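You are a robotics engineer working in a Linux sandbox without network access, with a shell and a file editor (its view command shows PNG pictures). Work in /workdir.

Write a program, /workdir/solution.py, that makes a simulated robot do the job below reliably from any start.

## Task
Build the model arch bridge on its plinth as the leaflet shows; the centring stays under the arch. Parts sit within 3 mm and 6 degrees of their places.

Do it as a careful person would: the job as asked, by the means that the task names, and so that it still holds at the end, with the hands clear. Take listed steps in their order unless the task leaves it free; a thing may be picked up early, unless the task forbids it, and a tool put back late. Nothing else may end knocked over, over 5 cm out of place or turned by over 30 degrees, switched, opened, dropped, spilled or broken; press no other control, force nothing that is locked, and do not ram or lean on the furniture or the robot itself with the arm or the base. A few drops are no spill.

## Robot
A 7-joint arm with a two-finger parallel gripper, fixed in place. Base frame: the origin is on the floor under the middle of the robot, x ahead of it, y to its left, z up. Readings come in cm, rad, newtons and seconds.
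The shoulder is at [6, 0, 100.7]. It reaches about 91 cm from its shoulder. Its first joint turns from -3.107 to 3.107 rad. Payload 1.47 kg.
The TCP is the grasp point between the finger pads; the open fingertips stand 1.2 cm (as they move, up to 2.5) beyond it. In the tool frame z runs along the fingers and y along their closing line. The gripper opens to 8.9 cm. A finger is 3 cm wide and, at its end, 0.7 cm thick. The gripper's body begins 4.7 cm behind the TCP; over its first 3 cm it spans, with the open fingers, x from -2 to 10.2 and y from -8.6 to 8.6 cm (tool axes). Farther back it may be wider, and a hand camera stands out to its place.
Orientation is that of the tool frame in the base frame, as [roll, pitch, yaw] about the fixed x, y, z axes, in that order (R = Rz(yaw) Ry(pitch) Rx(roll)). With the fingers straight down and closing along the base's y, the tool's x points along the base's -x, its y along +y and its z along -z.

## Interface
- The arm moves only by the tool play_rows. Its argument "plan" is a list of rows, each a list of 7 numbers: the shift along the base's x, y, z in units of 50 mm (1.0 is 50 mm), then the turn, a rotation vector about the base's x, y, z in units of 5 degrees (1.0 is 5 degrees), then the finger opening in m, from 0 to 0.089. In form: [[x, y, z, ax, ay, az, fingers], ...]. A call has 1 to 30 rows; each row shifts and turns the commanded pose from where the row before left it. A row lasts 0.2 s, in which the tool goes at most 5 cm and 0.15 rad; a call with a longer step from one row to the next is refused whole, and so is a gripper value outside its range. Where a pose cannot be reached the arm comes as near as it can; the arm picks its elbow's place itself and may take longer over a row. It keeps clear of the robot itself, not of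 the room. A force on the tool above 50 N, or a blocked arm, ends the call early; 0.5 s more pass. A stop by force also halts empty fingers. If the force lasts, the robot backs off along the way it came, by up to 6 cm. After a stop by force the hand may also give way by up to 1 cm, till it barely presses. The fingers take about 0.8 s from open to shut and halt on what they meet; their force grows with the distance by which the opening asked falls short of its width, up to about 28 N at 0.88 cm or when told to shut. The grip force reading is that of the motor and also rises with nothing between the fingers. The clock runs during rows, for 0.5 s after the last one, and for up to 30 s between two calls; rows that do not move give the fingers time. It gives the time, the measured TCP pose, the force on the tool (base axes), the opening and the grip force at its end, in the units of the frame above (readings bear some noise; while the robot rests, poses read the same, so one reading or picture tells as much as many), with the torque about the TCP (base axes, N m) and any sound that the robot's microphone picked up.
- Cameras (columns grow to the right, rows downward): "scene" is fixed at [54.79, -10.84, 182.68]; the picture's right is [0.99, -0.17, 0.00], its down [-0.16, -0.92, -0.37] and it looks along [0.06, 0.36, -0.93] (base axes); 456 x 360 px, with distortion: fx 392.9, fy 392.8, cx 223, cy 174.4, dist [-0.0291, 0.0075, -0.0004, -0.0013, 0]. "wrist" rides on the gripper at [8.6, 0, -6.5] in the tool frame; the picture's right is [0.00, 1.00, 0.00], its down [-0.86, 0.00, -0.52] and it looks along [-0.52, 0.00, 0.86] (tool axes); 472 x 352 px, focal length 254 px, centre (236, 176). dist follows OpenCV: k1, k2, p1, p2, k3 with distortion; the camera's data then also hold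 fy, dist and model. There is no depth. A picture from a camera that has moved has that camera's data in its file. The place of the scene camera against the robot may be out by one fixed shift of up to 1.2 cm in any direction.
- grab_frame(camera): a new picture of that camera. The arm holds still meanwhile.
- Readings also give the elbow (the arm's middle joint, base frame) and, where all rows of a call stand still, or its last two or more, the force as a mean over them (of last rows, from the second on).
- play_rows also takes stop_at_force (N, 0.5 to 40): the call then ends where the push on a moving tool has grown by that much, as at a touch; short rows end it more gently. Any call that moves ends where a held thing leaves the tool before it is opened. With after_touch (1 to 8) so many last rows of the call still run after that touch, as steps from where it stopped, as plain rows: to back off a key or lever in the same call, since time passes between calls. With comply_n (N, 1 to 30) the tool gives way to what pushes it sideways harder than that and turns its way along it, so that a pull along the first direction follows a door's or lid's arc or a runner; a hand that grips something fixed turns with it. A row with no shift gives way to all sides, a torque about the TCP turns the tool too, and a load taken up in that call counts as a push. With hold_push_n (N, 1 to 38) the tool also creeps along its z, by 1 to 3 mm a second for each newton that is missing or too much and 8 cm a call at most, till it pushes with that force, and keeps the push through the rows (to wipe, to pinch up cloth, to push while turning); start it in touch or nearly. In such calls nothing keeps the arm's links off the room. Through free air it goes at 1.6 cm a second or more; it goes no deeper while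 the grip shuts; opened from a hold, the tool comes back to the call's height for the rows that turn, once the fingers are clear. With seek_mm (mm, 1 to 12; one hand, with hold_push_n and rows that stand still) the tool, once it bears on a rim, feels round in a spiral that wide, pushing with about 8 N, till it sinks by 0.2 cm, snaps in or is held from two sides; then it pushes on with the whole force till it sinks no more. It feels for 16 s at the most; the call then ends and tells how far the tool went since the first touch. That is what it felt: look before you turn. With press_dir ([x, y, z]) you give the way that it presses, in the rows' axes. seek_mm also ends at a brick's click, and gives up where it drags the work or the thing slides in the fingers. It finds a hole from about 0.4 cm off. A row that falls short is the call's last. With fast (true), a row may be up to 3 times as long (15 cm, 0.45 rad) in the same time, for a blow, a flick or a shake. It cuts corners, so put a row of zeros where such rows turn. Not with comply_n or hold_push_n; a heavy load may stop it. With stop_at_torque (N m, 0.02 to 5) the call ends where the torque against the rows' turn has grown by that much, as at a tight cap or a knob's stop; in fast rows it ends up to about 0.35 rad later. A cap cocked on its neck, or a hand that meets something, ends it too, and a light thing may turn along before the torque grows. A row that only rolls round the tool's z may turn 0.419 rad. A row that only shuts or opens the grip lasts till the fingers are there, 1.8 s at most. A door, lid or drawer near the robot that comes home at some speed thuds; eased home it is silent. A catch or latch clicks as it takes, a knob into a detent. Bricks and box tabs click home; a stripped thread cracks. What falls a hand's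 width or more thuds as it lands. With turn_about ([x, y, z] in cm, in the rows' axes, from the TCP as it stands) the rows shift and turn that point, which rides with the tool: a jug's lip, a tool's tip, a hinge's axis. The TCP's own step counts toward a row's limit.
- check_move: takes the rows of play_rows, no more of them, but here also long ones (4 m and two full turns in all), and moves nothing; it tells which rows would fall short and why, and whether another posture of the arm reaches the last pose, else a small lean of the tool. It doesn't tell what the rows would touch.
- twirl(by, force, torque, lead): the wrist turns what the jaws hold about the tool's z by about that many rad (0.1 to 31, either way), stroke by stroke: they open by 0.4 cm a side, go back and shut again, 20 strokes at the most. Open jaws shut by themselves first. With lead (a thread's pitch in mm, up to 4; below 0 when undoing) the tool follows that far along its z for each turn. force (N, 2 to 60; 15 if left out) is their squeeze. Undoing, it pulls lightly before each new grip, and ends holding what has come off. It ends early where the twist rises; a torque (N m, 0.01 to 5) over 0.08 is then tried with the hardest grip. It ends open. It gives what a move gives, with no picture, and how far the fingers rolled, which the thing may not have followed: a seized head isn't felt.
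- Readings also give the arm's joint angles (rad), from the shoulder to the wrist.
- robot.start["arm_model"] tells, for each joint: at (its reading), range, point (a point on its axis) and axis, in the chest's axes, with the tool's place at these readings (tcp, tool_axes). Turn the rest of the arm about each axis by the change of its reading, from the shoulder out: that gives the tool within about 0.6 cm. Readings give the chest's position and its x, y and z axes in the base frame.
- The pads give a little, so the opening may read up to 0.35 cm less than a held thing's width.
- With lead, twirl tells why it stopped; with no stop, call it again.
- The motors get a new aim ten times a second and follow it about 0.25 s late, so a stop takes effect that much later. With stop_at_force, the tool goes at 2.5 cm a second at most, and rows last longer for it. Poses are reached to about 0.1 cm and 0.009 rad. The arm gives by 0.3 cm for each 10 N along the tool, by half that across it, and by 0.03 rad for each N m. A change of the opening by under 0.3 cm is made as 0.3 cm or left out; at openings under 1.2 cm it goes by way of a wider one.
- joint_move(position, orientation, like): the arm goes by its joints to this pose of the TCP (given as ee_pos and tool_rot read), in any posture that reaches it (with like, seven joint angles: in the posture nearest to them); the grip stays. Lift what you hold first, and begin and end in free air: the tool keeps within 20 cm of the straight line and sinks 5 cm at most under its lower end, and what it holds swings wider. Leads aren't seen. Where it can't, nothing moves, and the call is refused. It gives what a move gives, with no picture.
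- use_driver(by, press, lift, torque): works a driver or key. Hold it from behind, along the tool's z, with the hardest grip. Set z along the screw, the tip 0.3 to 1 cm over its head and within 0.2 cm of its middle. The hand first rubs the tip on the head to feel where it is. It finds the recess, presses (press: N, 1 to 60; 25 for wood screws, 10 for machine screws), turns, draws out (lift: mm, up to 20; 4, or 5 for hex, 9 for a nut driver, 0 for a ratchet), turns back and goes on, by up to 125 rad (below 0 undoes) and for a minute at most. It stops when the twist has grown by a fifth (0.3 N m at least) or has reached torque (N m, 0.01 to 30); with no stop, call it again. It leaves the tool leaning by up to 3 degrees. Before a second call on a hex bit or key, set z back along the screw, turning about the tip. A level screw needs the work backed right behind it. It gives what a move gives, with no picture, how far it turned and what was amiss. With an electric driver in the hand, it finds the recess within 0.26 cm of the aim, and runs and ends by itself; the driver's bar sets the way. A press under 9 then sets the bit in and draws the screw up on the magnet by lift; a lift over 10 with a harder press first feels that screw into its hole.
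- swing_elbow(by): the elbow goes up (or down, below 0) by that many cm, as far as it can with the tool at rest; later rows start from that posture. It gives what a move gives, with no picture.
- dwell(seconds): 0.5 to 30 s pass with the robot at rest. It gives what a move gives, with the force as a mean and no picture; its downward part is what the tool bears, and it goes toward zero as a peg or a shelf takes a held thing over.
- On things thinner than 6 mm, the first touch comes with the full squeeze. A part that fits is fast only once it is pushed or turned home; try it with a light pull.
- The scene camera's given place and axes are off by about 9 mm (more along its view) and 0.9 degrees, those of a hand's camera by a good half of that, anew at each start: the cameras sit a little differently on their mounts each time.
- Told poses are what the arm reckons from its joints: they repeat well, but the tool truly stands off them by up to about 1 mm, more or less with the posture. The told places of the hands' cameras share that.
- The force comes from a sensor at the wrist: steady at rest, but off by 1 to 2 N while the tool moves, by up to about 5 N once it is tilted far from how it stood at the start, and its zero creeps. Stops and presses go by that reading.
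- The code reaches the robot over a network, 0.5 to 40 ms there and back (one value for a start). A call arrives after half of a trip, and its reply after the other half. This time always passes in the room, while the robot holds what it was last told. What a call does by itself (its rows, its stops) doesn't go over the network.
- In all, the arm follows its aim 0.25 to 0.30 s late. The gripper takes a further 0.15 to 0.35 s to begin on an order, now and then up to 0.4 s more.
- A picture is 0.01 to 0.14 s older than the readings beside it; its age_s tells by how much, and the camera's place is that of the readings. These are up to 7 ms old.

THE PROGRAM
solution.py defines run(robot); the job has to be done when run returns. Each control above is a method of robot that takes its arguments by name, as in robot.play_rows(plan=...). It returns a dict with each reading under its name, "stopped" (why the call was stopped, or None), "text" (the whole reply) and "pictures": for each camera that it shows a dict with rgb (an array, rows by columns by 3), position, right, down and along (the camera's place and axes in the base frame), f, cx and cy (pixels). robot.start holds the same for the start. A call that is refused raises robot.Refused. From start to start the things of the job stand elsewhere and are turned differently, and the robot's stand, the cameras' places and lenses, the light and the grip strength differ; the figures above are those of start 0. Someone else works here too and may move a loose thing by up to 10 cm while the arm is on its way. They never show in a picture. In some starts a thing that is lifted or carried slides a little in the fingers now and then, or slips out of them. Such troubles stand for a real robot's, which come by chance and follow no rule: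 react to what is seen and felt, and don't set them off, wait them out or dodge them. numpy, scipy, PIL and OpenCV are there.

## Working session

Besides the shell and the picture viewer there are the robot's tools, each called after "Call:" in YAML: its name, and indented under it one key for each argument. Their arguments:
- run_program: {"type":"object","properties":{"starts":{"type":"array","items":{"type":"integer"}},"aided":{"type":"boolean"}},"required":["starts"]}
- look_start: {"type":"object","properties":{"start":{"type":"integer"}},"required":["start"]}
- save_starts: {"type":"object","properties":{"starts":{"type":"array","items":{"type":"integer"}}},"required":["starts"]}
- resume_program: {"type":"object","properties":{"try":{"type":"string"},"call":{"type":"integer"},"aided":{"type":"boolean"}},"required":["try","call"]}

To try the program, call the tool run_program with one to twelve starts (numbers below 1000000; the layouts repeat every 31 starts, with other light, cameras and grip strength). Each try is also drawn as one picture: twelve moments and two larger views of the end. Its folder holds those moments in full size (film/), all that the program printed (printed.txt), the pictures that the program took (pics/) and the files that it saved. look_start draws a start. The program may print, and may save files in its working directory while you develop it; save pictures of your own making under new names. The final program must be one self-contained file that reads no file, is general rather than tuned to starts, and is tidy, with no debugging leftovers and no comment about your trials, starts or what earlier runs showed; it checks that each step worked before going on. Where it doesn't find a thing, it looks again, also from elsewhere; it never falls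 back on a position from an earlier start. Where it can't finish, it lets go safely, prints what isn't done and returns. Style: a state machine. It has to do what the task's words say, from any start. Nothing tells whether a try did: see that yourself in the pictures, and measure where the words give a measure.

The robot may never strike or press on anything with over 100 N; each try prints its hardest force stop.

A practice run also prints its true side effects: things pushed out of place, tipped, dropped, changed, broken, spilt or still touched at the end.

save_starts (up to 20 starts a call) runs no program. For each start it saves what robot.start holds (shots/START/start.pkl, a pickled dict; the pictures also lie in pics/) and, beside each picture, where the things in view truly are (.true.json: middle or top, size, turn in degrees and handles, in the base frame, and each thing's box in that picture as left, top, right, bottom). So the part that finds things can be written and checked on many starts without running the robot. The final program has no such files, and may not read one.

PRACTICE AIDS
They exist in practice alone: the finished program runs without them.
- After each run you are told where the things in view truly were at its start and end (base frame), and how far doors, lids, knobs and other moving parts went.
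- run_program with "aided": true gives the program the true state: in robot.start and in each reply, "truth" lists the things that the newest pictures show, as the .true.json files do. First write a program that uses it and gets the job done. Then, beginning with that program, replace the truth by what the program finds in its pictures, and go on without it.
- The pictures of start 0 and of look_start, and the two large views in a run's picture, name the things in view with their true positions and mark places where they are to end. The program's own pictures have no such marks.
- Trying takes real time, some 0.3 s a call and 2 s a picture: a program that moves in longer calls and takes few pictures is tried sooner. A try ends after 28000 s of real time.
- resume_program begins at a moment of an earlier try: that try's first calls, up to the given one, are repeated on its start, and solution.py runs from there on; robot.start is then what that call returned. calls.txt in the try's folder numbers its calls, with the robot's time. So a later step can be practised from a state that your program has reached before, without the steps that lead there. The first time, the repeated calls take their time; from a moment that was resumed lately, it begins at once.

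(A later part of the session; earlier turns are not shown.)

```bash
cd /workdir; cat src/m_job.py
```

```text
# ---------------------------------------------------------------- the job

MOST_TROUBLES, MOST_MOVES = 20, 35
SQUEEZE = 1.3                 # the fingers are told to shut this much further than a part is wide
CLEAR = 13.5                  # a height over the board that no part reaches
ROLL, PITCH = 4.5 * DEG, 2.5 * DEG     # how far a part leans as it enters the pocket
LEEWAY = 0.15                 # how far it may be off sideways then
SEATED = 0.32                 # a part that bears this close over its place has gone in


class Job:
    """A state machine: each state is a method that returns the next one, or raises Trouble."""

    def __init__(self, robot):
        self.robot, self.arm = robot, Arm(robot)
        self.bench = Bench(self.arm)
        self.planner = Planner(self.bench)
        self.troubles = self.moves = self.doubts = self.dead_ends = 0
        self.plinth_views = []
        self.move = None          # the move under way
        self.focus = None         # the last place of work
        self.seat = None          # the tool's pose with the held part in its place

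    def run(self):
        state = self.locate
        while state:
            try:
                log("STATE", state.__name__, self.arm.reading["time_s"])
                state = state()
            except (Trouble, self.robot.Refused) as trouble:
                print(f"{state.__name__}: {trouble}")
                log("TROUBLE", trouble)
                self.troubles += 1
                if state == self.give_up:
                    state = None
                elif self.troubles > MOST_TROUBLES:
                    state = self.give_up
                elif state != self.locate:
                    state = self.recover
        undone = [slot.name for slot in SLOTS if not self.bench.part_in(slot)]
        print("Not done: " + ", ".join(undone) if undone else "The bridge stands.")

    def locate(self):
        """Finds the plinth."""
        picture = (self.robot.grab_frame(camera="scene") if self.troubles else self.robot.start)["pictures"]["scene"]
        self.plinth_views = self.bench.find_site(picture, -90 + (0, 40, -40)[self.troubles % 3])
        return self.survey

    def survey(self):
        """Looks over the whole board, and from other sides again till all parts are found."""
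        bench, self.focus = self.bench, None
        for attempt, turn_by in enumerate((0, 35, -35, 70)):
            wishes = SIDE_VIEWS + ([] if self.plinth_views else PLINTH_VIEWS)
            views = [bench.look(x, y + turn_by / 10, distance, yaw + turn_by, tilt)
                     for x, y, distance, yaw, tilt in wishes]
            if not self.plinth_views:
                bench.review(views)
            views, self.plinth_views, bench.plinth_astray = self.plinth_views + views, [], False
            for seed in range(3):
                bench.find_missing(views, EVERYWHERE, 10 * attempt + 2 * seed)
            if not bench.missing():
                return self.choose
        print("Not found: " + ", ".join(shape.name for shape in bench.missing()))
        return self.give_up

    def inspect(self):
        """Measures the parts round the last place of work, and looks for any that aren't where they were."""
        bench = self.bench
        x, y, z = apply(inverse(bench.site), self.focus)
        views = [bench.look(x, y, 24, yaw, tilt, z) for yaw, tilt in ((-60, -15), (-20, 15))]
        bench.review(views)
        if bench.missing() and not bench.plinth_astray:
            views += [bench.look(x, y, 34, yaw, tilt) for yaw, tilt in ((-60, 25), (-100, 0), (-160, 0))]
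            bench.update(views)
            for seed in range(2):
                bench.find_missing(views, ((x - 18, x + 18), (max(y - 18, -21), min(y + 18, 28))), 2 * seed)
        log("misses", self.bench)
        return self.survey if bench.missing() or bench.plinth_astray else self.choose

    def choose(self):
        """Picks the next part and its grip; where none can be reached, the fingers may go closer to the leaflet."""
        if self.dead_ends > len(LEAFLETS) + 1 or self.moves > MOST_MOVES:
            return self.give_up
        self.bench.leaflet, self.dead_ends = LEAFLETS[min(self.dead_ends, len(LEAFLETS) - 1)], self.dead_ends + 1
        self.move, self.moves, self.dead_ends = self.planner.next_move(), self.moves + 1, 0
        if self.move is None:
            return self.check
        log("MOVE", self.move)
        self.focus = self.move.part.middle
        return self.approach

    def approach(self):
        """Brings the open fingers to the part, measuring it on the way."""
        arm, bench, move = self.arm, self.bench, self.move
        part, obstacles = move.part, bench.obstacles()
        arm.set_fingers(move.opening)
        backs = np.arange(STAND_OFF, 11.1, 1.5)
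        tools = part.at @ move.tool @ np.array([pose(-back * Z) for back in backs])
        free = (clearance(tools, hand_solids(move.opening), obstacles) > 0.3) & (arm.kinematics.best(tools)[1] < np.inf)
        self.planner.failed.append(part.at @ move.tool)
        arm.travel(tools[max(np.argmin(np.r_[free, False]) - 1, 0)], obstacles,
                   arm.kinematics.best(part.at @ move.tool, arm.joints)[0][0])
        for back in (STAND_OFF - 1, 0):
            view = arm.picture()
            seen, score = bench.refit(part, [view], spread=(0.15, 0.02))
            bench.update([view], least=0.45 - 0.2 * self.doubts)
            if part in bench.parts and score is not None and score < 0.7 - 0.15 * self.doubts:
                bench.forget(part)
            if bench.missing():
                self.doubts += 1
                raise Trouble("a part is no longer where it was")
            part.at = seen.at
            log("  part", part, score)
            if not arm.slide(part.at @ move.tool @ pose(-back * Z), speed=2.5 if back else 1.5, touch=4):
                raise Trouble(f"the fingers don't get to the {part.shape.name}")
        return self.take

    def take(self):
        """Shuts the fingers on the part and lifts it."""
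        arm, bench, move = self.arm, self.bench, self.move
        shape, width = move.part.shape, move.grip.widths[0]
        arm.set_fingers(width - SQUEEZE)
        log("  width", arm.width, arm.reading["grip_force"], arm.force)
        if not -0.65 < arm.width - width < (2.6 if move.askew else 0.3):
            raise Trouble(f"the fingers haven't closed properly on the {shape.name}")
        self.planner.failed.pop()
        self.doubts = 0
        bench.forget(move.part)
        arm.held = Thing(shape, inverse(move.tool))
        if not arm.slide(shifted(arm.aim, 3 * Z), speed=3):
            raise Trouble(f"the {shape.name} doesn't come up")
        bench.measure_held(arm.picture(), turning=inverse(move.grip.tools[0]) if move.askew else None)
        return self.line_up if move.slot else self.put_aside

    def held_grip(self):
        """The grip as it has been measured."""
        grip, tool = self.move.grip, inverse(self.arm.held.at)
        contact = apply(tool @ inverse(grip.tools[0]), grip.contacts)
        return Grips(tool[None], np.array([self.arm.width]), contact, grip.kinds, grip.costs)

    def can_leave(self, target):
        """Whether the part, held as it is now, can be left at that pose; notes how far to open there."""
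        costs, openings = access(self.arm.kinematics, self.arm.held.shape, target, self.held_grip(),
                                 self.bench.obstacles(), least=0.04)
        log("  access", costs, openings)
        if costs[0] < np.inf:
            self.move.opening = openings[0]
        return costs[0] < np.inf

    def line_up(self):
        """Carries the part to just over its slot, and sets it true there by what the hand camera shows."""
        arm, bench, move = self.arm, self.bench, self.move
        held, obstacles, target = arm.held, bench.obstacles(), bench.fitted(move.slot, move.target)
        if not self.can_leave(target):
            return self.put_aside
        hover, slack, as_taken = shifted(target, move.slot.hover * Z + move.bias), np.zeros(6), held.at
        posture = arm.kinematics.best(target @ inverse(held.at), arm.joints)[0][0]
        beside = shifted(hover @ inverse(held.at), -4.5 * bench.plinth.at[:3, 1])
        if clearance(beside, hand_solids(arm.width, held), obstacles)[0] > 1:
            arm.travel(beside, obstacles, posture)
            view = self.view_of_held(slack, 2 * ARM_NOISE)
            slack = view.slack
            if not arm.slide(view.tool @ inverse(view.hand) @ hover @ inverse(held.at), speed=4, touch=6):
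                raise Trouble("the way to the bridge is blocked")
        else:
            arm.travel(hover @ inverse(held.at), obstacles, posture)
        self.focus = apply(target, held.shape.middle)
        foot = held.shape.middle * [1, 1, 0]
        for _ in range(4):
            view = self.view_of_held(slack, ARM_NOISE / 2)
            miss = difference(view.hand @ held.at, hover)
            log("  hover miss", miss, difference(arm.aim, view.tool))
            if norm(miss[3:]) < 0.012 and norm(miss[:3]) < 0.4:
                arm.slide(shifted(arm.aim, apply(hover, foot) - apply(view.hand @ held.at, foot)), speed=2)
                break
            arm.slide(view.tool @ inverse(view.hand) @ hover @ inverse(held.at), speed=3)
        self.seat = shifted(arm.aim, -move.slot.hover * Z)
        slid = norm(apply(held.at, held.shape.core) - apply(as_taken, held.shape.core)).max() > 0.35
        return self.put_aside if slid and not self.can_leave(target) else self.lower

    def view_of_held(self, slack, spread):
        """A picture, placed by the plinth in it, in which the held part has been measured."""
        view = self.arm.picture()
        self.check_hold()
        view.slack = slack
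        self.bench.steady(view, spread)
        if self.bench.plinth_astray:
            raise Trouble("the plinth is no longer where it was")
        self.bench.measure_held(view)
        return view

    def check_hold(self):
        if self.arm.width < self.arm.opening + SQUEEZE / 3:
            raise Trouble(f"the {self.arm.held.shape.name} has slipped out")

    def lower(self):
        """Lets the part down till it bears; where it catches on something, lifts it to line it up anew."""
        arm, move, shape = self.arm, self.move, self.arm.held.shape
        arm.rest()
        unloaded = arm.force, arm.moment
        if arm.slide(shifted(self.seat, 1.2 * Z), speed=1.2, touch=3):
            if shape in (PIER, CENTRING):
                self.tip_into_pocket()
            else:
                arm.slide(shifted(self.seat, -0.5 * Z), speed=0.5, touch=3)
        self.check_hold()
        gap = (arm.measured @ arm.held.at)[2, 3] - (self.seat @ arm.held.at)[2, 3]
        log("  gap", gap, (arm.force - unloaded[0]) @ self.bench.site[:3, :3], arm.moment - unloaded[1])
        if gap > SEATED:
            move.catches, move.bias = move.catches + 1, move.bias + self.way_off(unloaded, gap)
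            arm.slide(shifted(arm.aim, (move.slot.hover - gap) * Z), speed=2)
            if move.catches > 4:
                raise Trouble(f"the {shape.name} doesn't go into its place")
            return self.line_up
        if shape is PIER:
            arm.slide(shifted(arm.aim, (PIER_SET_IN + 0.13) * move.target[:3, 0]), speed=0.6)
            log("  pushed", (arm.force - unloaded[0]) @ self.bench.site[:3, :3])
        return self.release

    def tip_into_pocket(self):
        """The pocket is tight, so one corner goes in first and up to the rail; there the part is set upright."""
        arm, held = self.arm, self.arm.held

        def tool(side, roll, pitch, aside, height):
            corner = np.array([held.shape.corners[:, 0].min(), side * HALF, 0])
            lean = turn([-side * roll * ROLL, -pitch * PITCH * (held.shape is PIER), 0])
            leaning = pose(corner + (0, side * aside, height), lean) @ pose(-corner)
            return self.seat @ held.at @ leaning @ inverse(held.at)

        def room(side):
            at = tool(side, 1, 1, 0, 0.2)
            reached = arm.kinematics.best(at, arm.joints)[1][0] < np.inf
            return reached * clearance(at, hand_solids(arm.width), self.bench.obstacles(), 0.6)[0]

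        side = max((1, -1) if self.move.catches % 2 else (-1, 1), key=room)
        if room(side) > 0:
            arm.slide(tool(side, 1, 1, -LEEWAY, 1.0), speed=1)
            arm.slide(tool(side, 1, 1, -LEEWAY, -0.4), speed=0.5, touch=3)
            height = arm.measured[2, 3] - tool(side, 1, 1, -LEEWAY, 0)[2, 3]
            log("  corner", side, height)
            if height > 0.37:
                return
            for roll, pitch, aside in ((1, 1, -LEEWAY), (1, 1, LEEWAY), (0, 1, LEEWAY), (0, 0, LEEWAY / 3)):
                arm.slide(tool(side, roll, pitch, aside, height + 0.1), speed=0.4)
                log("    in", arm.force @ self.bench.site[:3, :3])
        arm.slide(shifted(arm.aim, (self.seat[2, 3] - 0.5 - arm.aim[2, 3]) * Z), speed=0.5, touch=3)

    def way_off(self, unloaded, gap):
        """Presses the caught part on lightly, and gives a small shift away from what it bears on."""
        arm, axes = self.arm, self.bench.plinth.at[:3, :3]
        arm.slide(shifted(arm.aim, -0.2 * Z), speed=1)
        arm.rest()
        force, moment = arm.force - unloaded[0], arm.moment - unloaded[1]
        foot = apply(arm.aim @ arm.held.at, arm.held.shape.middle * [1, 1, 0])
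        arm_of_force = arm.aim[:3, 3] + 100 * np.cross(force, moment) / (force @ force + 0.1) - foot
        contact = (arm_of_force - force * arm_of_force[2] / max(force[2], 1)) @ axes
        log("  caught", force @ axes, contact)
        if arm.held.shape in (PIER, CENTRING):
            axis = 0 if gap > 1.2 else 1
            return -0.08 * np.sign(contact[axis]) * axes[:, axis]
        return 0.1 * unit(force * [1, 1, 0])

    def put_aside(self):
        """Sets the held part down at a free spot on the board."""
        arm, bench, move = self.arm, self.bench, self.move
        tried = any(move.target is at for at in self.planner.visited)
        if move.slot or tried or not self.can_leave(move.target):
            part = Thing(arm.held.shape, arm.aim @ arm.held.at)
            spot = self.planner.best_spot(part, self.held_grip(), np.zeros(1))[0]
            move.slot, move.target = None, move.part.at if spot is None else spot
            if not self.can_leave(move.target):
                raise Trouble(f"there is no room to set the {part.shape.name} down")
        self.seat = move.target @ inverse(arm.held.at)
        self.planner.visited.append(move.target)
        arm.travel(shifted(self.seat, 3 * Z), bench.obstacles(), arm.kinematics.best(self.seat, arm.joints)[0][0])
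        self.focus = apply(move.target, arm.held.shape.middle)
        arm.slide(shifted(self.seat, -1.2 * Z), speed=1, touch=3)
        self.check_hold()
        log("  gap", arm.measured[2, 3] - self.seat[2, 3])
        return self.release

    def release(self):
        """Opens the fingers and draws them back."""
        arm, bench, move = self.arm, self.bench, self.move
        bench.newest = Thing(arm.held.shape, move.target)
        bench.parts.append(bench.newest)
        arm.set_fingers(move.opening)
        arm.held = None
        if not arm.slide(arm.aim @ pose(-STAND_OFF * Z), speed=2.5, touch=5):
            raise Trouble("the fingers don't come free")
        return self.inspect

    def recover(self):
        """Gets the hand clear, finds out whether it still holds the part, and has things looked over."""
        arm, bench = self.arm, self.bench
        arm.rest()
        gripping = arm.width > arm.opening + SQUEEZE / 3
        if arm.held and not gripping:
            self.focus = np.r_[apply(arm.aim @ arm.held.at, arm.held.shape.middle)[:2], bench.site[2, 3] + 3]
            arm.held = None
        elif gripping and not arm.held:
            arm.set_fingers(self.move.opening)
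        arm.withdraw(bench.fixtures() + bench.parts, bench.site[2, 3] + CLEAR)
        if arm.held:
            return self.put_aside
        return self.survey if self.focus is None or len(self.planner.failed) % 3 == 2 else self.inspect

    def check(self):
        """Looks the finished bridge over, with the hand well clear of it."""
        bench = self.bench
        x, y, _ = apply(inverse(bench.site), bench.plinth.middle)
        bench.newest = None
        bench.review([bench.look(x, y, 30, yaw, -15, 6) for yaw in (-45, -90, -135)])
        log("misses", self.bench)
        if bench.missing():
            return self.survey
        return None if len(bench.built()) == len(SLOTS) else self.choose

    def give_up(self):
        """Sets down what is still held, straight under the hand, and draws the hand clear."""
        arm, bench = self.arm, self.bench
        if arm.held:
            arm.slide(shifted(arm.aim, (bench.site[2, 3] + DESK - arm.aim[2, 3]) * Z), speed=2.5, touch=3)
            arm.set_fingers(arm.width + SPARES[1])
            arm.held = None
        if self.move:
            arm.withdraw(bench.fixtures() + bench.parts, bench.site[2, 3] + CLEAR + 3)
        return None


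def run(robot):
    Job(robot).run()
```

```bash
cd /workdir; cat src/a_head.py src/b_kin.py src/c_shape.py src/d_kit.py
```

```text
"""Builds the model arch bridge on its plinth.

Lengths are in cm and angles in rad; a pose is a 4 x 4 matrix.  The "site" frame lies on the board under
the middle of the plinth as first found, with x along the bridge, y towards the leaflet and z up.
"""
import functools
import itertools

import cv2
import numpy as np
from scipy.linalg import block_diag
from scipy.optimize import linear_sum_assignment
from scipy.sparse.csgraph import dijkstra
from scipy.spatial import ConvexHull
from scipy.spatial.transform import Rotation

DEG = np.pi / 180
X, Y, Z = np.eye(3)


# ---------------------------------------------------------------- poses

def turn(vector):
    """Rotation matrix of a rotation vector (or of a stack of them)."""
    return Rotation.from_rotvec(vector).as_matrix()


def turn_vector(matrix):
    return Rotation.from_matrix(matrix).as_rotvec()


def pose(place=(0, 0, 0), rotation=np.eye(3)):
    out = np.eye(4)
    out[:3, :3], out[:3, 3] = rotation, place
    return out


def inverse(p):
    return pose(-p[:3, :3].T @ p[:3, 3], p[:3, :3].T)


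def apply(p, points):
    return np.asarray(points) @ p[:3, :3].T + p[:3, 3]


def shifted(p, shift):
    """The pose (or each of a stack) shifted in the base frame."""
    out = np.array(p)
    out[..., :3, 3] += shift
    return out


def nudged(p, step):
    """The pose shifted by step[:3] and turned about its own origin by step[3:]."""
    return pose(p[:3, 3] + step[:3], turn(step[3:]) @ p[:3, :3])


def difference(a, b):
    """The step that nudges pose a to pose b."""
    return np.r_[b[:3, 3] - a[:3, 3], turn_vector(b[:3, :3] @ a[:3, :3].T)]


def norm(v):
    return np.sqrt(np.sum(np.square(v), axis=-1))


def unit(v):
    return v / np.maximum(norm(v), 1e-12)[..., None]


def wrapped(angle):
    return (angle + np.pi) % (2 * np.pi) - np.pi


def within(value, bounds):
    return (value > bounds[0]) & (value < bounds[1])


def poses(places, rotations):
    """A stack of poses."""
    out = np.tile(np.eye(4), (len(rotations), 1, 1))
    out[:, :3, :3], out[:, :3, 3] = rotations, places
    return out


def hand_turn(yaw, tilt=0.0):
    """Tool axes with the camera on the side `yaw`; a positive tilt swings the fingers towards that side."""
    return turn(Z * yaw) @ turn(-Y * tilt) @ np.diag([1.0, -1.0, -1.0])


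# ---------------------------------------------------------------- the arm's kinematics

def about_y(angle):
    c, s, out = np.cos(angle), np.sin(angle), np.zeros(np.shape(angle) + (3, 3))
    out[..., 0, 0], out[..., 0, 2], out[..., 1, 1], out[..., 2, 0], out[..., 2, 2] = c, s, 1, -s, c
    return out


def about_z(angle):
    c, s, out = np.cos(angle), np.sin(angle), np.zeros(np.shape(angle) + (3, 3))
    out[..., 0, 0], out[..., 0, 1], out[..., 1, 0], out[..., 1, 1], out[..., 2, 2] = c, -s, s, c, 1
    return out


class Kinematics:
    """Closed-form kinematics of the arm, whose joints turn about z, y, z, y, z, y, z when it stands upright."""

    def __init__(self, start):
        model = start["arm_model"]
        points = np.vstack([model["point"], model["tcp"]])
        axes = unit(np.array(model["axis"], float))
        for i, angle in enumerate(model["at"]):
            back = turn(-axes[i] * angle)
            points[i + 1:] = (points[i + 1:] - points[i]) @ back.T + points[i]
            axes[i + 1:] = axes[i + 1:] @ back.T
        points[:, 1] = 0
        self.shoulder = np.array(start["chest position"]) + points[1]
        self.upper, self.fore, self.hand = points[3] - points[1], points[5] - points[3], points[7] - points[5]
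        self.low, self.high = np.array(model["range"]).T

    def forward(self, q):
        """Tool poses, elbows and wrists for a stack of joint angles."""
        q = np.atleast_2d(q).T
        upper = about_z(q[0]) @ about_y(q[1]) @ about_z(q[2])
        fore = upper @ about_y(q[3])
        hand = fore @ about_z(q[4]) @ about_y(q[5])
        elbow = self.shoulder + upper @ self.upper
        wrist = elbow + fore @ self.fore
        tool = np.tile(np.eye(4), (q.shape[1], 1, 1))
        tool[:, :3, :3], tool[:, :3, 3] = hand @ about_z(q[6] + np.pi), wrist + hand @ self.hand
        return tool, elbow, wrist

    def postures(self, tools, steps=96):
        """All postures for a stack of tool poses: the index of the pose, the joint angles and their strain."""
        last = np.linspace(self.low[6] + 0.06, self.high[6] - 0.06, steps)
        hand = tools[:, None, :3, :3] @ about_z(-last - np.pi)
        reach = tools[:, None, :3, 3] - hand @ self.hand - self.shoulder
        a, b = norm(self.upper), norm(self.fore)
        which, k = np.nonzero((norm(reach) < a + b - 0.03) & (norm(reach) > 22))
        hand, reach, last = hand[which, k], reach[which, k], last[k]
        straight = np.arctan2(self.upper[0], self.upper[2]) - np.arctan2(self.fore[0], self.fore[2])
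        bend = straight + np.arccos((norm(reach) ** 2 - a * a - b * b) / (2 * a * b))
        line = unit(self.upper + about_y(bend) @ self.fore)
        across = np.cross(Y, line)
        roll_axis = about_y(bend)[:, :, 2]
        u = unit(reach)
        e1 = unit(np.cross(np.cross(Z, u), u))
        e2 = np.cross(u, e1)
        pitch_axis = hand[:, :, 1]
        c1, c2 = np.sum(e1 * pitch_axis, 1), np.sum(e2 * pitch_axis, 1)
        ratio = -np.sum(roll_axis * line, 1) * np.sum(u * pitch_axis, 1) / (
            np.sum(roll_axis * across, 1) * np.hypot(c1, c2) + 1e-12)
        ok = np.tile(np.flatnonzero(np.abs(ratio) < 1), 2)
        swivel = wrapped(np.arctan2(c2, c1)[ok] + np.repeat([1, -1], len(ok) // 2) * np.arccos(ratio[ok]))
        ok, swivel = ok[np.abs(swivel) < 1.75], swivel[np.abs(swivel) < 1.75]
        down = np.cos(swivel)[:, None] * e1[ok] + np.sin(swivel)[:, None] * e2[ok]
        own = np.stack([across[ok], np.broadcast_to(Y, (len(ok), 3)), line[ok]], 1)
        upper = np.stack([down, np.cross(u[ok], down), u[ok]], 2) @ own
        wrist = (upper @ about_y(bend[ok])).transpose(0, 2, 1) @ hand[ok]
        q = np.stack([np.arctan2(upper[:, 1, 2], upper[:, 0, 2]), np.arccos(np.clip(upper[:, 2, 2], -1, 1)),
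                      np.arctan2(upper[:, 2, 1], -upper[:, 2, 0]), bend[ok],
                      np.arctan2(-wrist[:, 0, 1], wrist[:, 1, 1]), np.arctan2(-wrist[:, 2, 0], wrist[:, 2, 2]),
                      last[ok]], 1)
        mirrored = q * [1, -1, 1, 1, 1, 1, 1] + [np.pi, 0, np.pi, 0, 0, 0, 0]
        mirrored[:, [0, 2]] = wrapped(mirrored[:, [0, 2]])
        q, which, swivel = np.vstack([q, mirrored]), np.tile(which[ok], 2), np.tile(swivel, 2)
        room = np.minimum(q - self.low, self.high - q)
        strain = (0.6 * swivel ** 2 + 0.12 * q[:, 4] ** 2 + 0.1 * q[:, 2] ** 2
                  + 6 * np.sum(np.maximum(0.5 - room, 0) ** 2, 1) + 6 * np.maximum(straight + 0.6 - q[:, 3], 0) ** 2)
        ok = room.min(1) > 0.05
        return which[ok], q[ok], strain[ok]

    def best(self, tools, near=None, pull=0.08):
        """For each tool pose the least strained posture (close to `near`, if given); strain is inf if none."""
        tools = np.reshape(tools, (-1, 4, 4))
        angles, strains = np.zeros((len(tools), 7)), np.full(len(tools), np.inf)
        for first in range(0, len(tools), 500):
            which, q, strain = self.postures(tools[first:first + 500], 96 if len(tools) > 20 else 600)
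            rank = strain if near is None else strain + pull * np.sum((q - near) ** 2, 1)
            order = np.argsort(-rank)
            angles[first + which[order]], strains[first + which[order]] = q[order], strain[order]
        return angles, strains


# ---------------------------------------------------------------- shapes

class Solid:
    """A convex body: its corners, and its faces as outward normals with offsets."""

    def __init__(self, corners):
        self.corners = np.array(corners, float)
        hull = ConvexHull(self.corners)
        faces = np.unique(hull.equations.round(6), axis=0)
        self.normals, self.offsets, self.volume = faces[:, :3], faces[:, 3], hull.volume
        self.middle = self.corners.mean(0)
        self.radius = norm(self.corners - self.middle).max()

    def distance(self, points):
        """How far the points lie outside (never overrated); below zero inside."""
        return np.max(points @ self.normals.T + self.offsets, axis=-1)

    def hides(self, eye, points, margin=0.0):
        """Whether the body, grown by the margin, lies between the eye and each point."""
        outside = self.normals @ eye + self.offsets - margin
        rate = (points - eye) @ self.normals.T
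        rate = np.where(np.abs(rate) < 1e-9, 1e-9, rate)
        cut = -outside / rate
        return np.max(np.where(rate < 0, cut, 0), axis=-1) < np.min(np.where(rate > 0, cut, 1), axis=-1)


def box(xs, ys, zs):
    return Solid([(x, y, z) for x in xs for y in ys for z in zs])


def slab(outline, half):
    """The convex outline in the x-z plane, drawn out to y = +-half."""
    return Solid([(x, y, z) for x, z in outline for y in (-half, half)])


def slab_edges(outline, half):
    """Edges (start, end, face normal, face normal, face width, face width) of an anticlockwise outline drawn out."""
    points = np.array([(x, 0.0, z) for x, z in outline])
    sides = np.roll(points, -1, 0) - points
    normals, lengths = unit(np.cross(Y, sides)), norm(sides)
    edges = []
    for i, point in enumerate(points):
        for side in (-Y, Y):
            edges.append((point + half * side, point + sides[i] + half * side, normals[i], side, 2 * half, 3.0))
        edges.append((point - half * Y, point + half * Y, normals[i - 1], normals[i], lengths[i - 1], lengths[i]))
    return edges


def box_edges(xs, ys, zs):
    middle = Y * np.mean(ys)
    outline = [(xs[0], zs[0]), (xs[1], zs[0]), (xs[1], zs[1]), (xs[0], zs[1])]
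    edges = slab_edges(outline, (ys[1] - ys[0]) / 2)
    sizes = np.array([xs[1] - xs[0], ys[1] - ys[0], zs[1] - zs[0]])
    return [(a + middle, b + middle, m, n, np.abs(n) @ sizes, np.abs(m) @ sizes) for a, b, m, n, _, _ in edges]


def drawn_edges(points, normal=Z, width=9.0):
    """The closed border of a patch that lies flat on a face."""
    points = np.array(points, float)
    return [(a, b, normal, normal, width, width) for a, b in zip(points, np.roll(points, -1, 0))]


def ring(x, z, radius, count=10):
    return [(x + radius * np.cos(a), radius * np.sin(a), z) for a in np.arange(count) * 2 * np.pi / count]


class Shape:
    """The room that a thing takes (convex solids) and its looks: its edges and the range of log(red / green)."""

    def __init__(self, name, solids, edges, redness=(-9, 9)):
        self.name, self.solids, self.redness = name, solids, redness
        self.starts, self.ends, self.normal_a, self.normal_b, self.width_a, self.width_b = (
            np.array(column, float) for column in zip(*edges))
        self.corners = np.vstack([s.corners for s in solids])
        self.middle = (self.corners.min(0) + self.corners.max(0)) / 2
        self.radius = norm(self.corners - self.middle).max()
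        self.weights = np.minimum(5 / norm(self.ends - self.starts), 1)
        self.core = np.vstack([0.45 * s.middle + 0.55 * s.corners for s in solids if s.radius > 1.5])
        self.volume = sum(s.volume for s in solids)
        self.balance = sum(s.volume * s.middle for s in solids) / self.volume
        self._samples = {}

    def distance(self, points):
        return np.min([solid.distance(points) for solid in self.solids], axis=0)

    def resting_turns(self, tipping=0.0):
        """A rotation for each face on which the shape lies firm, even on a top that slopes by `tipping`."""
        hull, turns = Solid(self.corners), []
        around = np.arange(8) * 45 * DEG
        downs = np.c_[np.tan(tipping) * np.cos(around), np.tan(tipping) * np.sin(around), -np.ones(8)]
        for normal, offset in zip(hull.normals, hull.offsets):
            rotation = Rotation.align_vectors([-Z], [normal])[0].as_matrix()
            if hull.distance(self.balance - (normal @ self.balance + offset) * downs @ rotation).max() < 1e-4:
                turns.append(rotation)
        return np.array(turns)

    def samples(self, spacing):
        """Points along the edges, their directions, and the edge that each lies on."""
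        spacing = 0.1 * 1.3 ** round(np.log(spacing / 0.1) / np.log(1.3))
        if spacing not in self._samples:
            counts = np.maximum(np.round(norm(self.ends - self.starts) / spacing).astype(int) - 1, 1)
            edge = np.repeat(np.arange(len(counts)), counts)
            part = np.concatenate([np.arange(1, n + 1) / (n + 1) for n in counts])[:, None]
            along = (self.ends - self.starts)[edge]
            self._samples[spacing] = self.starts[edge] + part * along, unit(along), edge
        return self._samples[spacing]


class Thing:
    """A shape at a pose in the base frame."""

    def __init__(self, shape, at):
        self.shape, self.at = shape, at

    @property
    def middle(self):
        return apply(self.at, self.shape.middle)

    def hides(self, eye, points, margin=0.0):
        back = inverse(self.at)
        eye, points = apply(back, eye), apply(back, points)
        hidden = np.zeros(points.shape[:-1], bool)
        ray = unit(points - eye)
        near = norm(np.cross(self.shape.middle - eye, ray)) < self.shape.radius + 2 * max(margin, 0)
        if near.any():
            hidden[near] = np.any([solid.hides(eye, points[near], margin) for solid in self.shape.solids], axis=0)
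        return hidden

    def distance(self, points):
        return self.shape.distance(apply(inverse(self.at), points))


# ---------------------------------------------------------------- the kit

HALF = 2.2                    # half the width of every part
WEDGE = 24 * DEG              # the angle that one stone spans
INNER, OUTER, KEY_OUTER = 7.5, 10.3, 10.8
FLOOR = 1.2                   # the floor of the plinth's pocket, over the board
RAIL = 1.7                    # the top of the rails round that pocket
ARCH_CENTRE = -1.0            # over the pocket's floor
PIER_TOP, PEG_TOP, PEG_X = 9.8, 10.6, 11.5
PIER_X = 10.0                 # from the middle of the bridge to a pier's origin
DESK = -1.5                   # the desk's top, over the board
BOARD_X, BOARD_Y = (-34.0, 34.0), (-17.5, 11.5)
WATER_X, WATER_Y = 6.04, (2.41, 4.71)
PALE, WOODEN, RED = (-0.06, 0.36), (0.1, 0.52), (0.4, 1.3)


def on_arch(radius, angle):
    return radius * np.sin(angle), ARCH_CENTRE + radius * np.cos(angle)


def stone_shape(name, outer, redness):
    """The origin is the middle of the narrow face, on which the stone stands."""
    low, high = INNER * np.sin(WEDGE / 2), outer * np.sin(WEDGE / 2)
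    height = (outer - INNER) * np.cos(WEDGE / 2)
    outline = [(-low, 0), (low, 0), (high, height), (-high, height)]
    return Shape(name, [slab(outline, HALF)], slab_edges(outline, HALF), redness)


def pier_shape():
    """The origin is the middle of the foot; the seat for the arch faces -x."""
    nose, seat = (np.subtract(on_arch(r, 2.5 * WEDGE), (PIER_X, 0)) for r in (INNER, OUTER))
    inside, outside = seat[0] + 0.5, -nose[0]
    outline = [(nose[0], 0), (outside, 0), (outside, PIER_TOP), (inside, PIER_TOP), (inside, seat[1]), seat, nose]
    peg = PEG_X - PIER_X
    solids = [box((inside, outside), (-HALF, HALF), (0, PIER_TOP)),
              slab([outline[0], (inside + 1, 0), (inside + 1, seat[1]), seat, nose], HALF),
              box((peg - 0.3, peg + 0.3), (-0.3, 0.3), (PIER_TOP - 1, PEG_TOP))]
    return Shape("pier", solids, distinct(slab_edges(outline, HALF)), PALE)


def centring_shape():
    right = [(6.45, 0), (6.45, 2.78), on_arch(INNER, 1.5 * WEDGE), on_arch(INNER, 0.5 * WEDGE)]
    outline = right + [(-x, z) for x, z in right[::-1]]
    return Shape("centring", [slab(outline, HALF)], distinct(slab_edges(outline, HALF)), WOODEN)


def roadway_shape():
    ends, deck = (-13.5, 13.5), 0.7
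    boxes = [(ends, (-HALF, HALF), (0, deck)), (ends, (-HALF, -1.7), (deck, 1.9)), (ends, (1.7, HALF), (deck, 1.9))]
    edges = [edge for sizes in boxes for edge in box_edges(*sizes)]
    for x in (-PEG_X, PEG_X):
        edges += drawn_edges(ring(x, deck, 0.35, 8))
    return Shape("roadway", [box(*sizes) for sizes in boxes], edges, PALE)


def plinth_shape():
    def frame(x, ys, z):
        return [(-x, ys[0], z), (x, ys[0], z), (x, ys[1], z), (-x, ys[1], z)]

    edges = [e for e in box_edges((-15.46, 15.46), (-4.97, 4.97), (0, FLOOR)) if e[0][2] + e[1][2] == 0]
    edges += drawn_edges(frame(15.28, (-4.74, 4.74), RAIL))
    solids = [box((-15.4, 15.4), (-4.9, 4.9), (0, FLOOR))]
    for side in (-1, 1):
        edges += drawn_edges(frame(WATER_X, np.multiply(WATER_Y, side), RAIL))
        solids += [box((-15.2, 15.2), (2.28 * side, 4.7 * side), (0, RAIL)),
                   box((13.58 * side, 15.2 * side), (-4.7, 4.7), (0, RAIL))]
    return Shape("plinth", solids, edges)


def distinct(edges):
    """Without the shallow creases, which hardly show."""
    return [edge for edge in edges if np.dot(edge[2], edge[3]) < 0.8]


def plain(name, *solids):
    """A shape that is kept clear of, but not looked for."""
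    return Shape(name, list(solids), drawn_edges(solids[0].corners[:2]))


STONE, KEYSTONE = stone_shape("arch stone", OUTER, PALE), stone_shape("keystone", KEY_OUTER, RED)
PIER, CENTRING, ROADWAY, PLINTH = pier_shape(), centring_shape(), roadway_shape(), plinth_shape()
KIT = {ROADWAY: 1, PIER: 2, CENTRING: 1, KEYSTONE: 1, STONE: 4}
BOARD = plain("board", box(BOARD_X, BOARD_Y, (-9, 0)))
DESK_TOP = plain("desk", box((-150, 150), (-22, 90), (-9, DESK)))
DESK_THINGS = plain("things on the desk", box((-150, -49), (-22, 90), (DESK, 2)), box((51, 150), (-22, 90), (DESK, 3)),
                    box((-150, 150), (30, 90), (DESK, 8)), box((-150, 150), (38, 90), (DESK, 22)))
LEAFLETS = [plain("leaflet", Solid([(x, y, z) for x in (-half, half)         # as it is, and less what may be brushed
                                    for y, z in ((12.0, DESK), (32, DESK), (20.6, 25.2), (22, 25.2))]))
            for half in (21, 20.2, 19.4)]
LEAFLET = LEAFLETS[0]
BRINK = plain("room where a falling part would miss the desk", box((-150, 150), (-150, -14.5), (-90, 90)))
UNSEEN = plain("room where parts may stand", box((-48, 48), (-22, 26), (DESK, 11)))
UNSURE = plain("room where anything may stand", box((-70, 70), (-25, 90), (DESK, 17)),
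               box((-28, 28), (6, 90), (DESK, 32)))


class Slot:
    """A part's place in the plinth's frame, the leaflet's step that fills it, and the height to line up at."""

    def __init__(self, name, shape, step, at, hover):
        self.name, self.shape, self.step, self.hover = name, shape, step, hover
        self.ways = [at] if shape is PIER else [at, at @ pose(rotation=about_z(np.pi))]

    def nearest(self, plinth, at):
        """Of the ways round that the part fits, the pose nearest to `at`."""
        return min((plinth.at @ way for way in self.ways), key=lambda way: norm(difference(at, way)[3:]))

    def miss(self, plinth, thing):
        """How far the thing's middle lies from the place (cm), and how far it is turned (rad)."""
        way = self.nearest(plinth, thing.at)
        return norm(apply(way, self.shape.middle) - thing.middle), norm(difference(thing.at, way)[3:])


def in_arch(wedges):
    x, z = on_arch(INNER * np.cos(WEDGE / 2), wedges * WEDGE)
    return pose((x, 0, FLOOR + z), about_y(wedges * WEDGE))


SLOTS = [Slot("left pier", PIER, 1, pose((-PIER_X, 0, FLOOR), about_z(np.pi)), 2.0),
         Slot("right pier", PIER, 1, pose((PIER_X, 0, FLOOR)), 2.0),
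         Slot("centring", CENTRING, 2, pose((0, 0, FLOOR)), 5.5),
         Slot("left lower stone", STONE, 3, in_arch(-2), 5.0),
         Slot("right lower stone", STONE, 3, in_arch(2), 5.0),
         Slot("left upper stone", STONE, 4, in_arch(-1), 3.5),
         Slot("right upper stone", STONE, 4, in_arch(1), 3.5),
         Slot("keystone", KEYSTONE, 5, in_arch(0), 4.0),
         Slot("roadway", ROADWAY, 6, pose((0, 0, FLOOR + PIER_TOP)), 2.5)]
```

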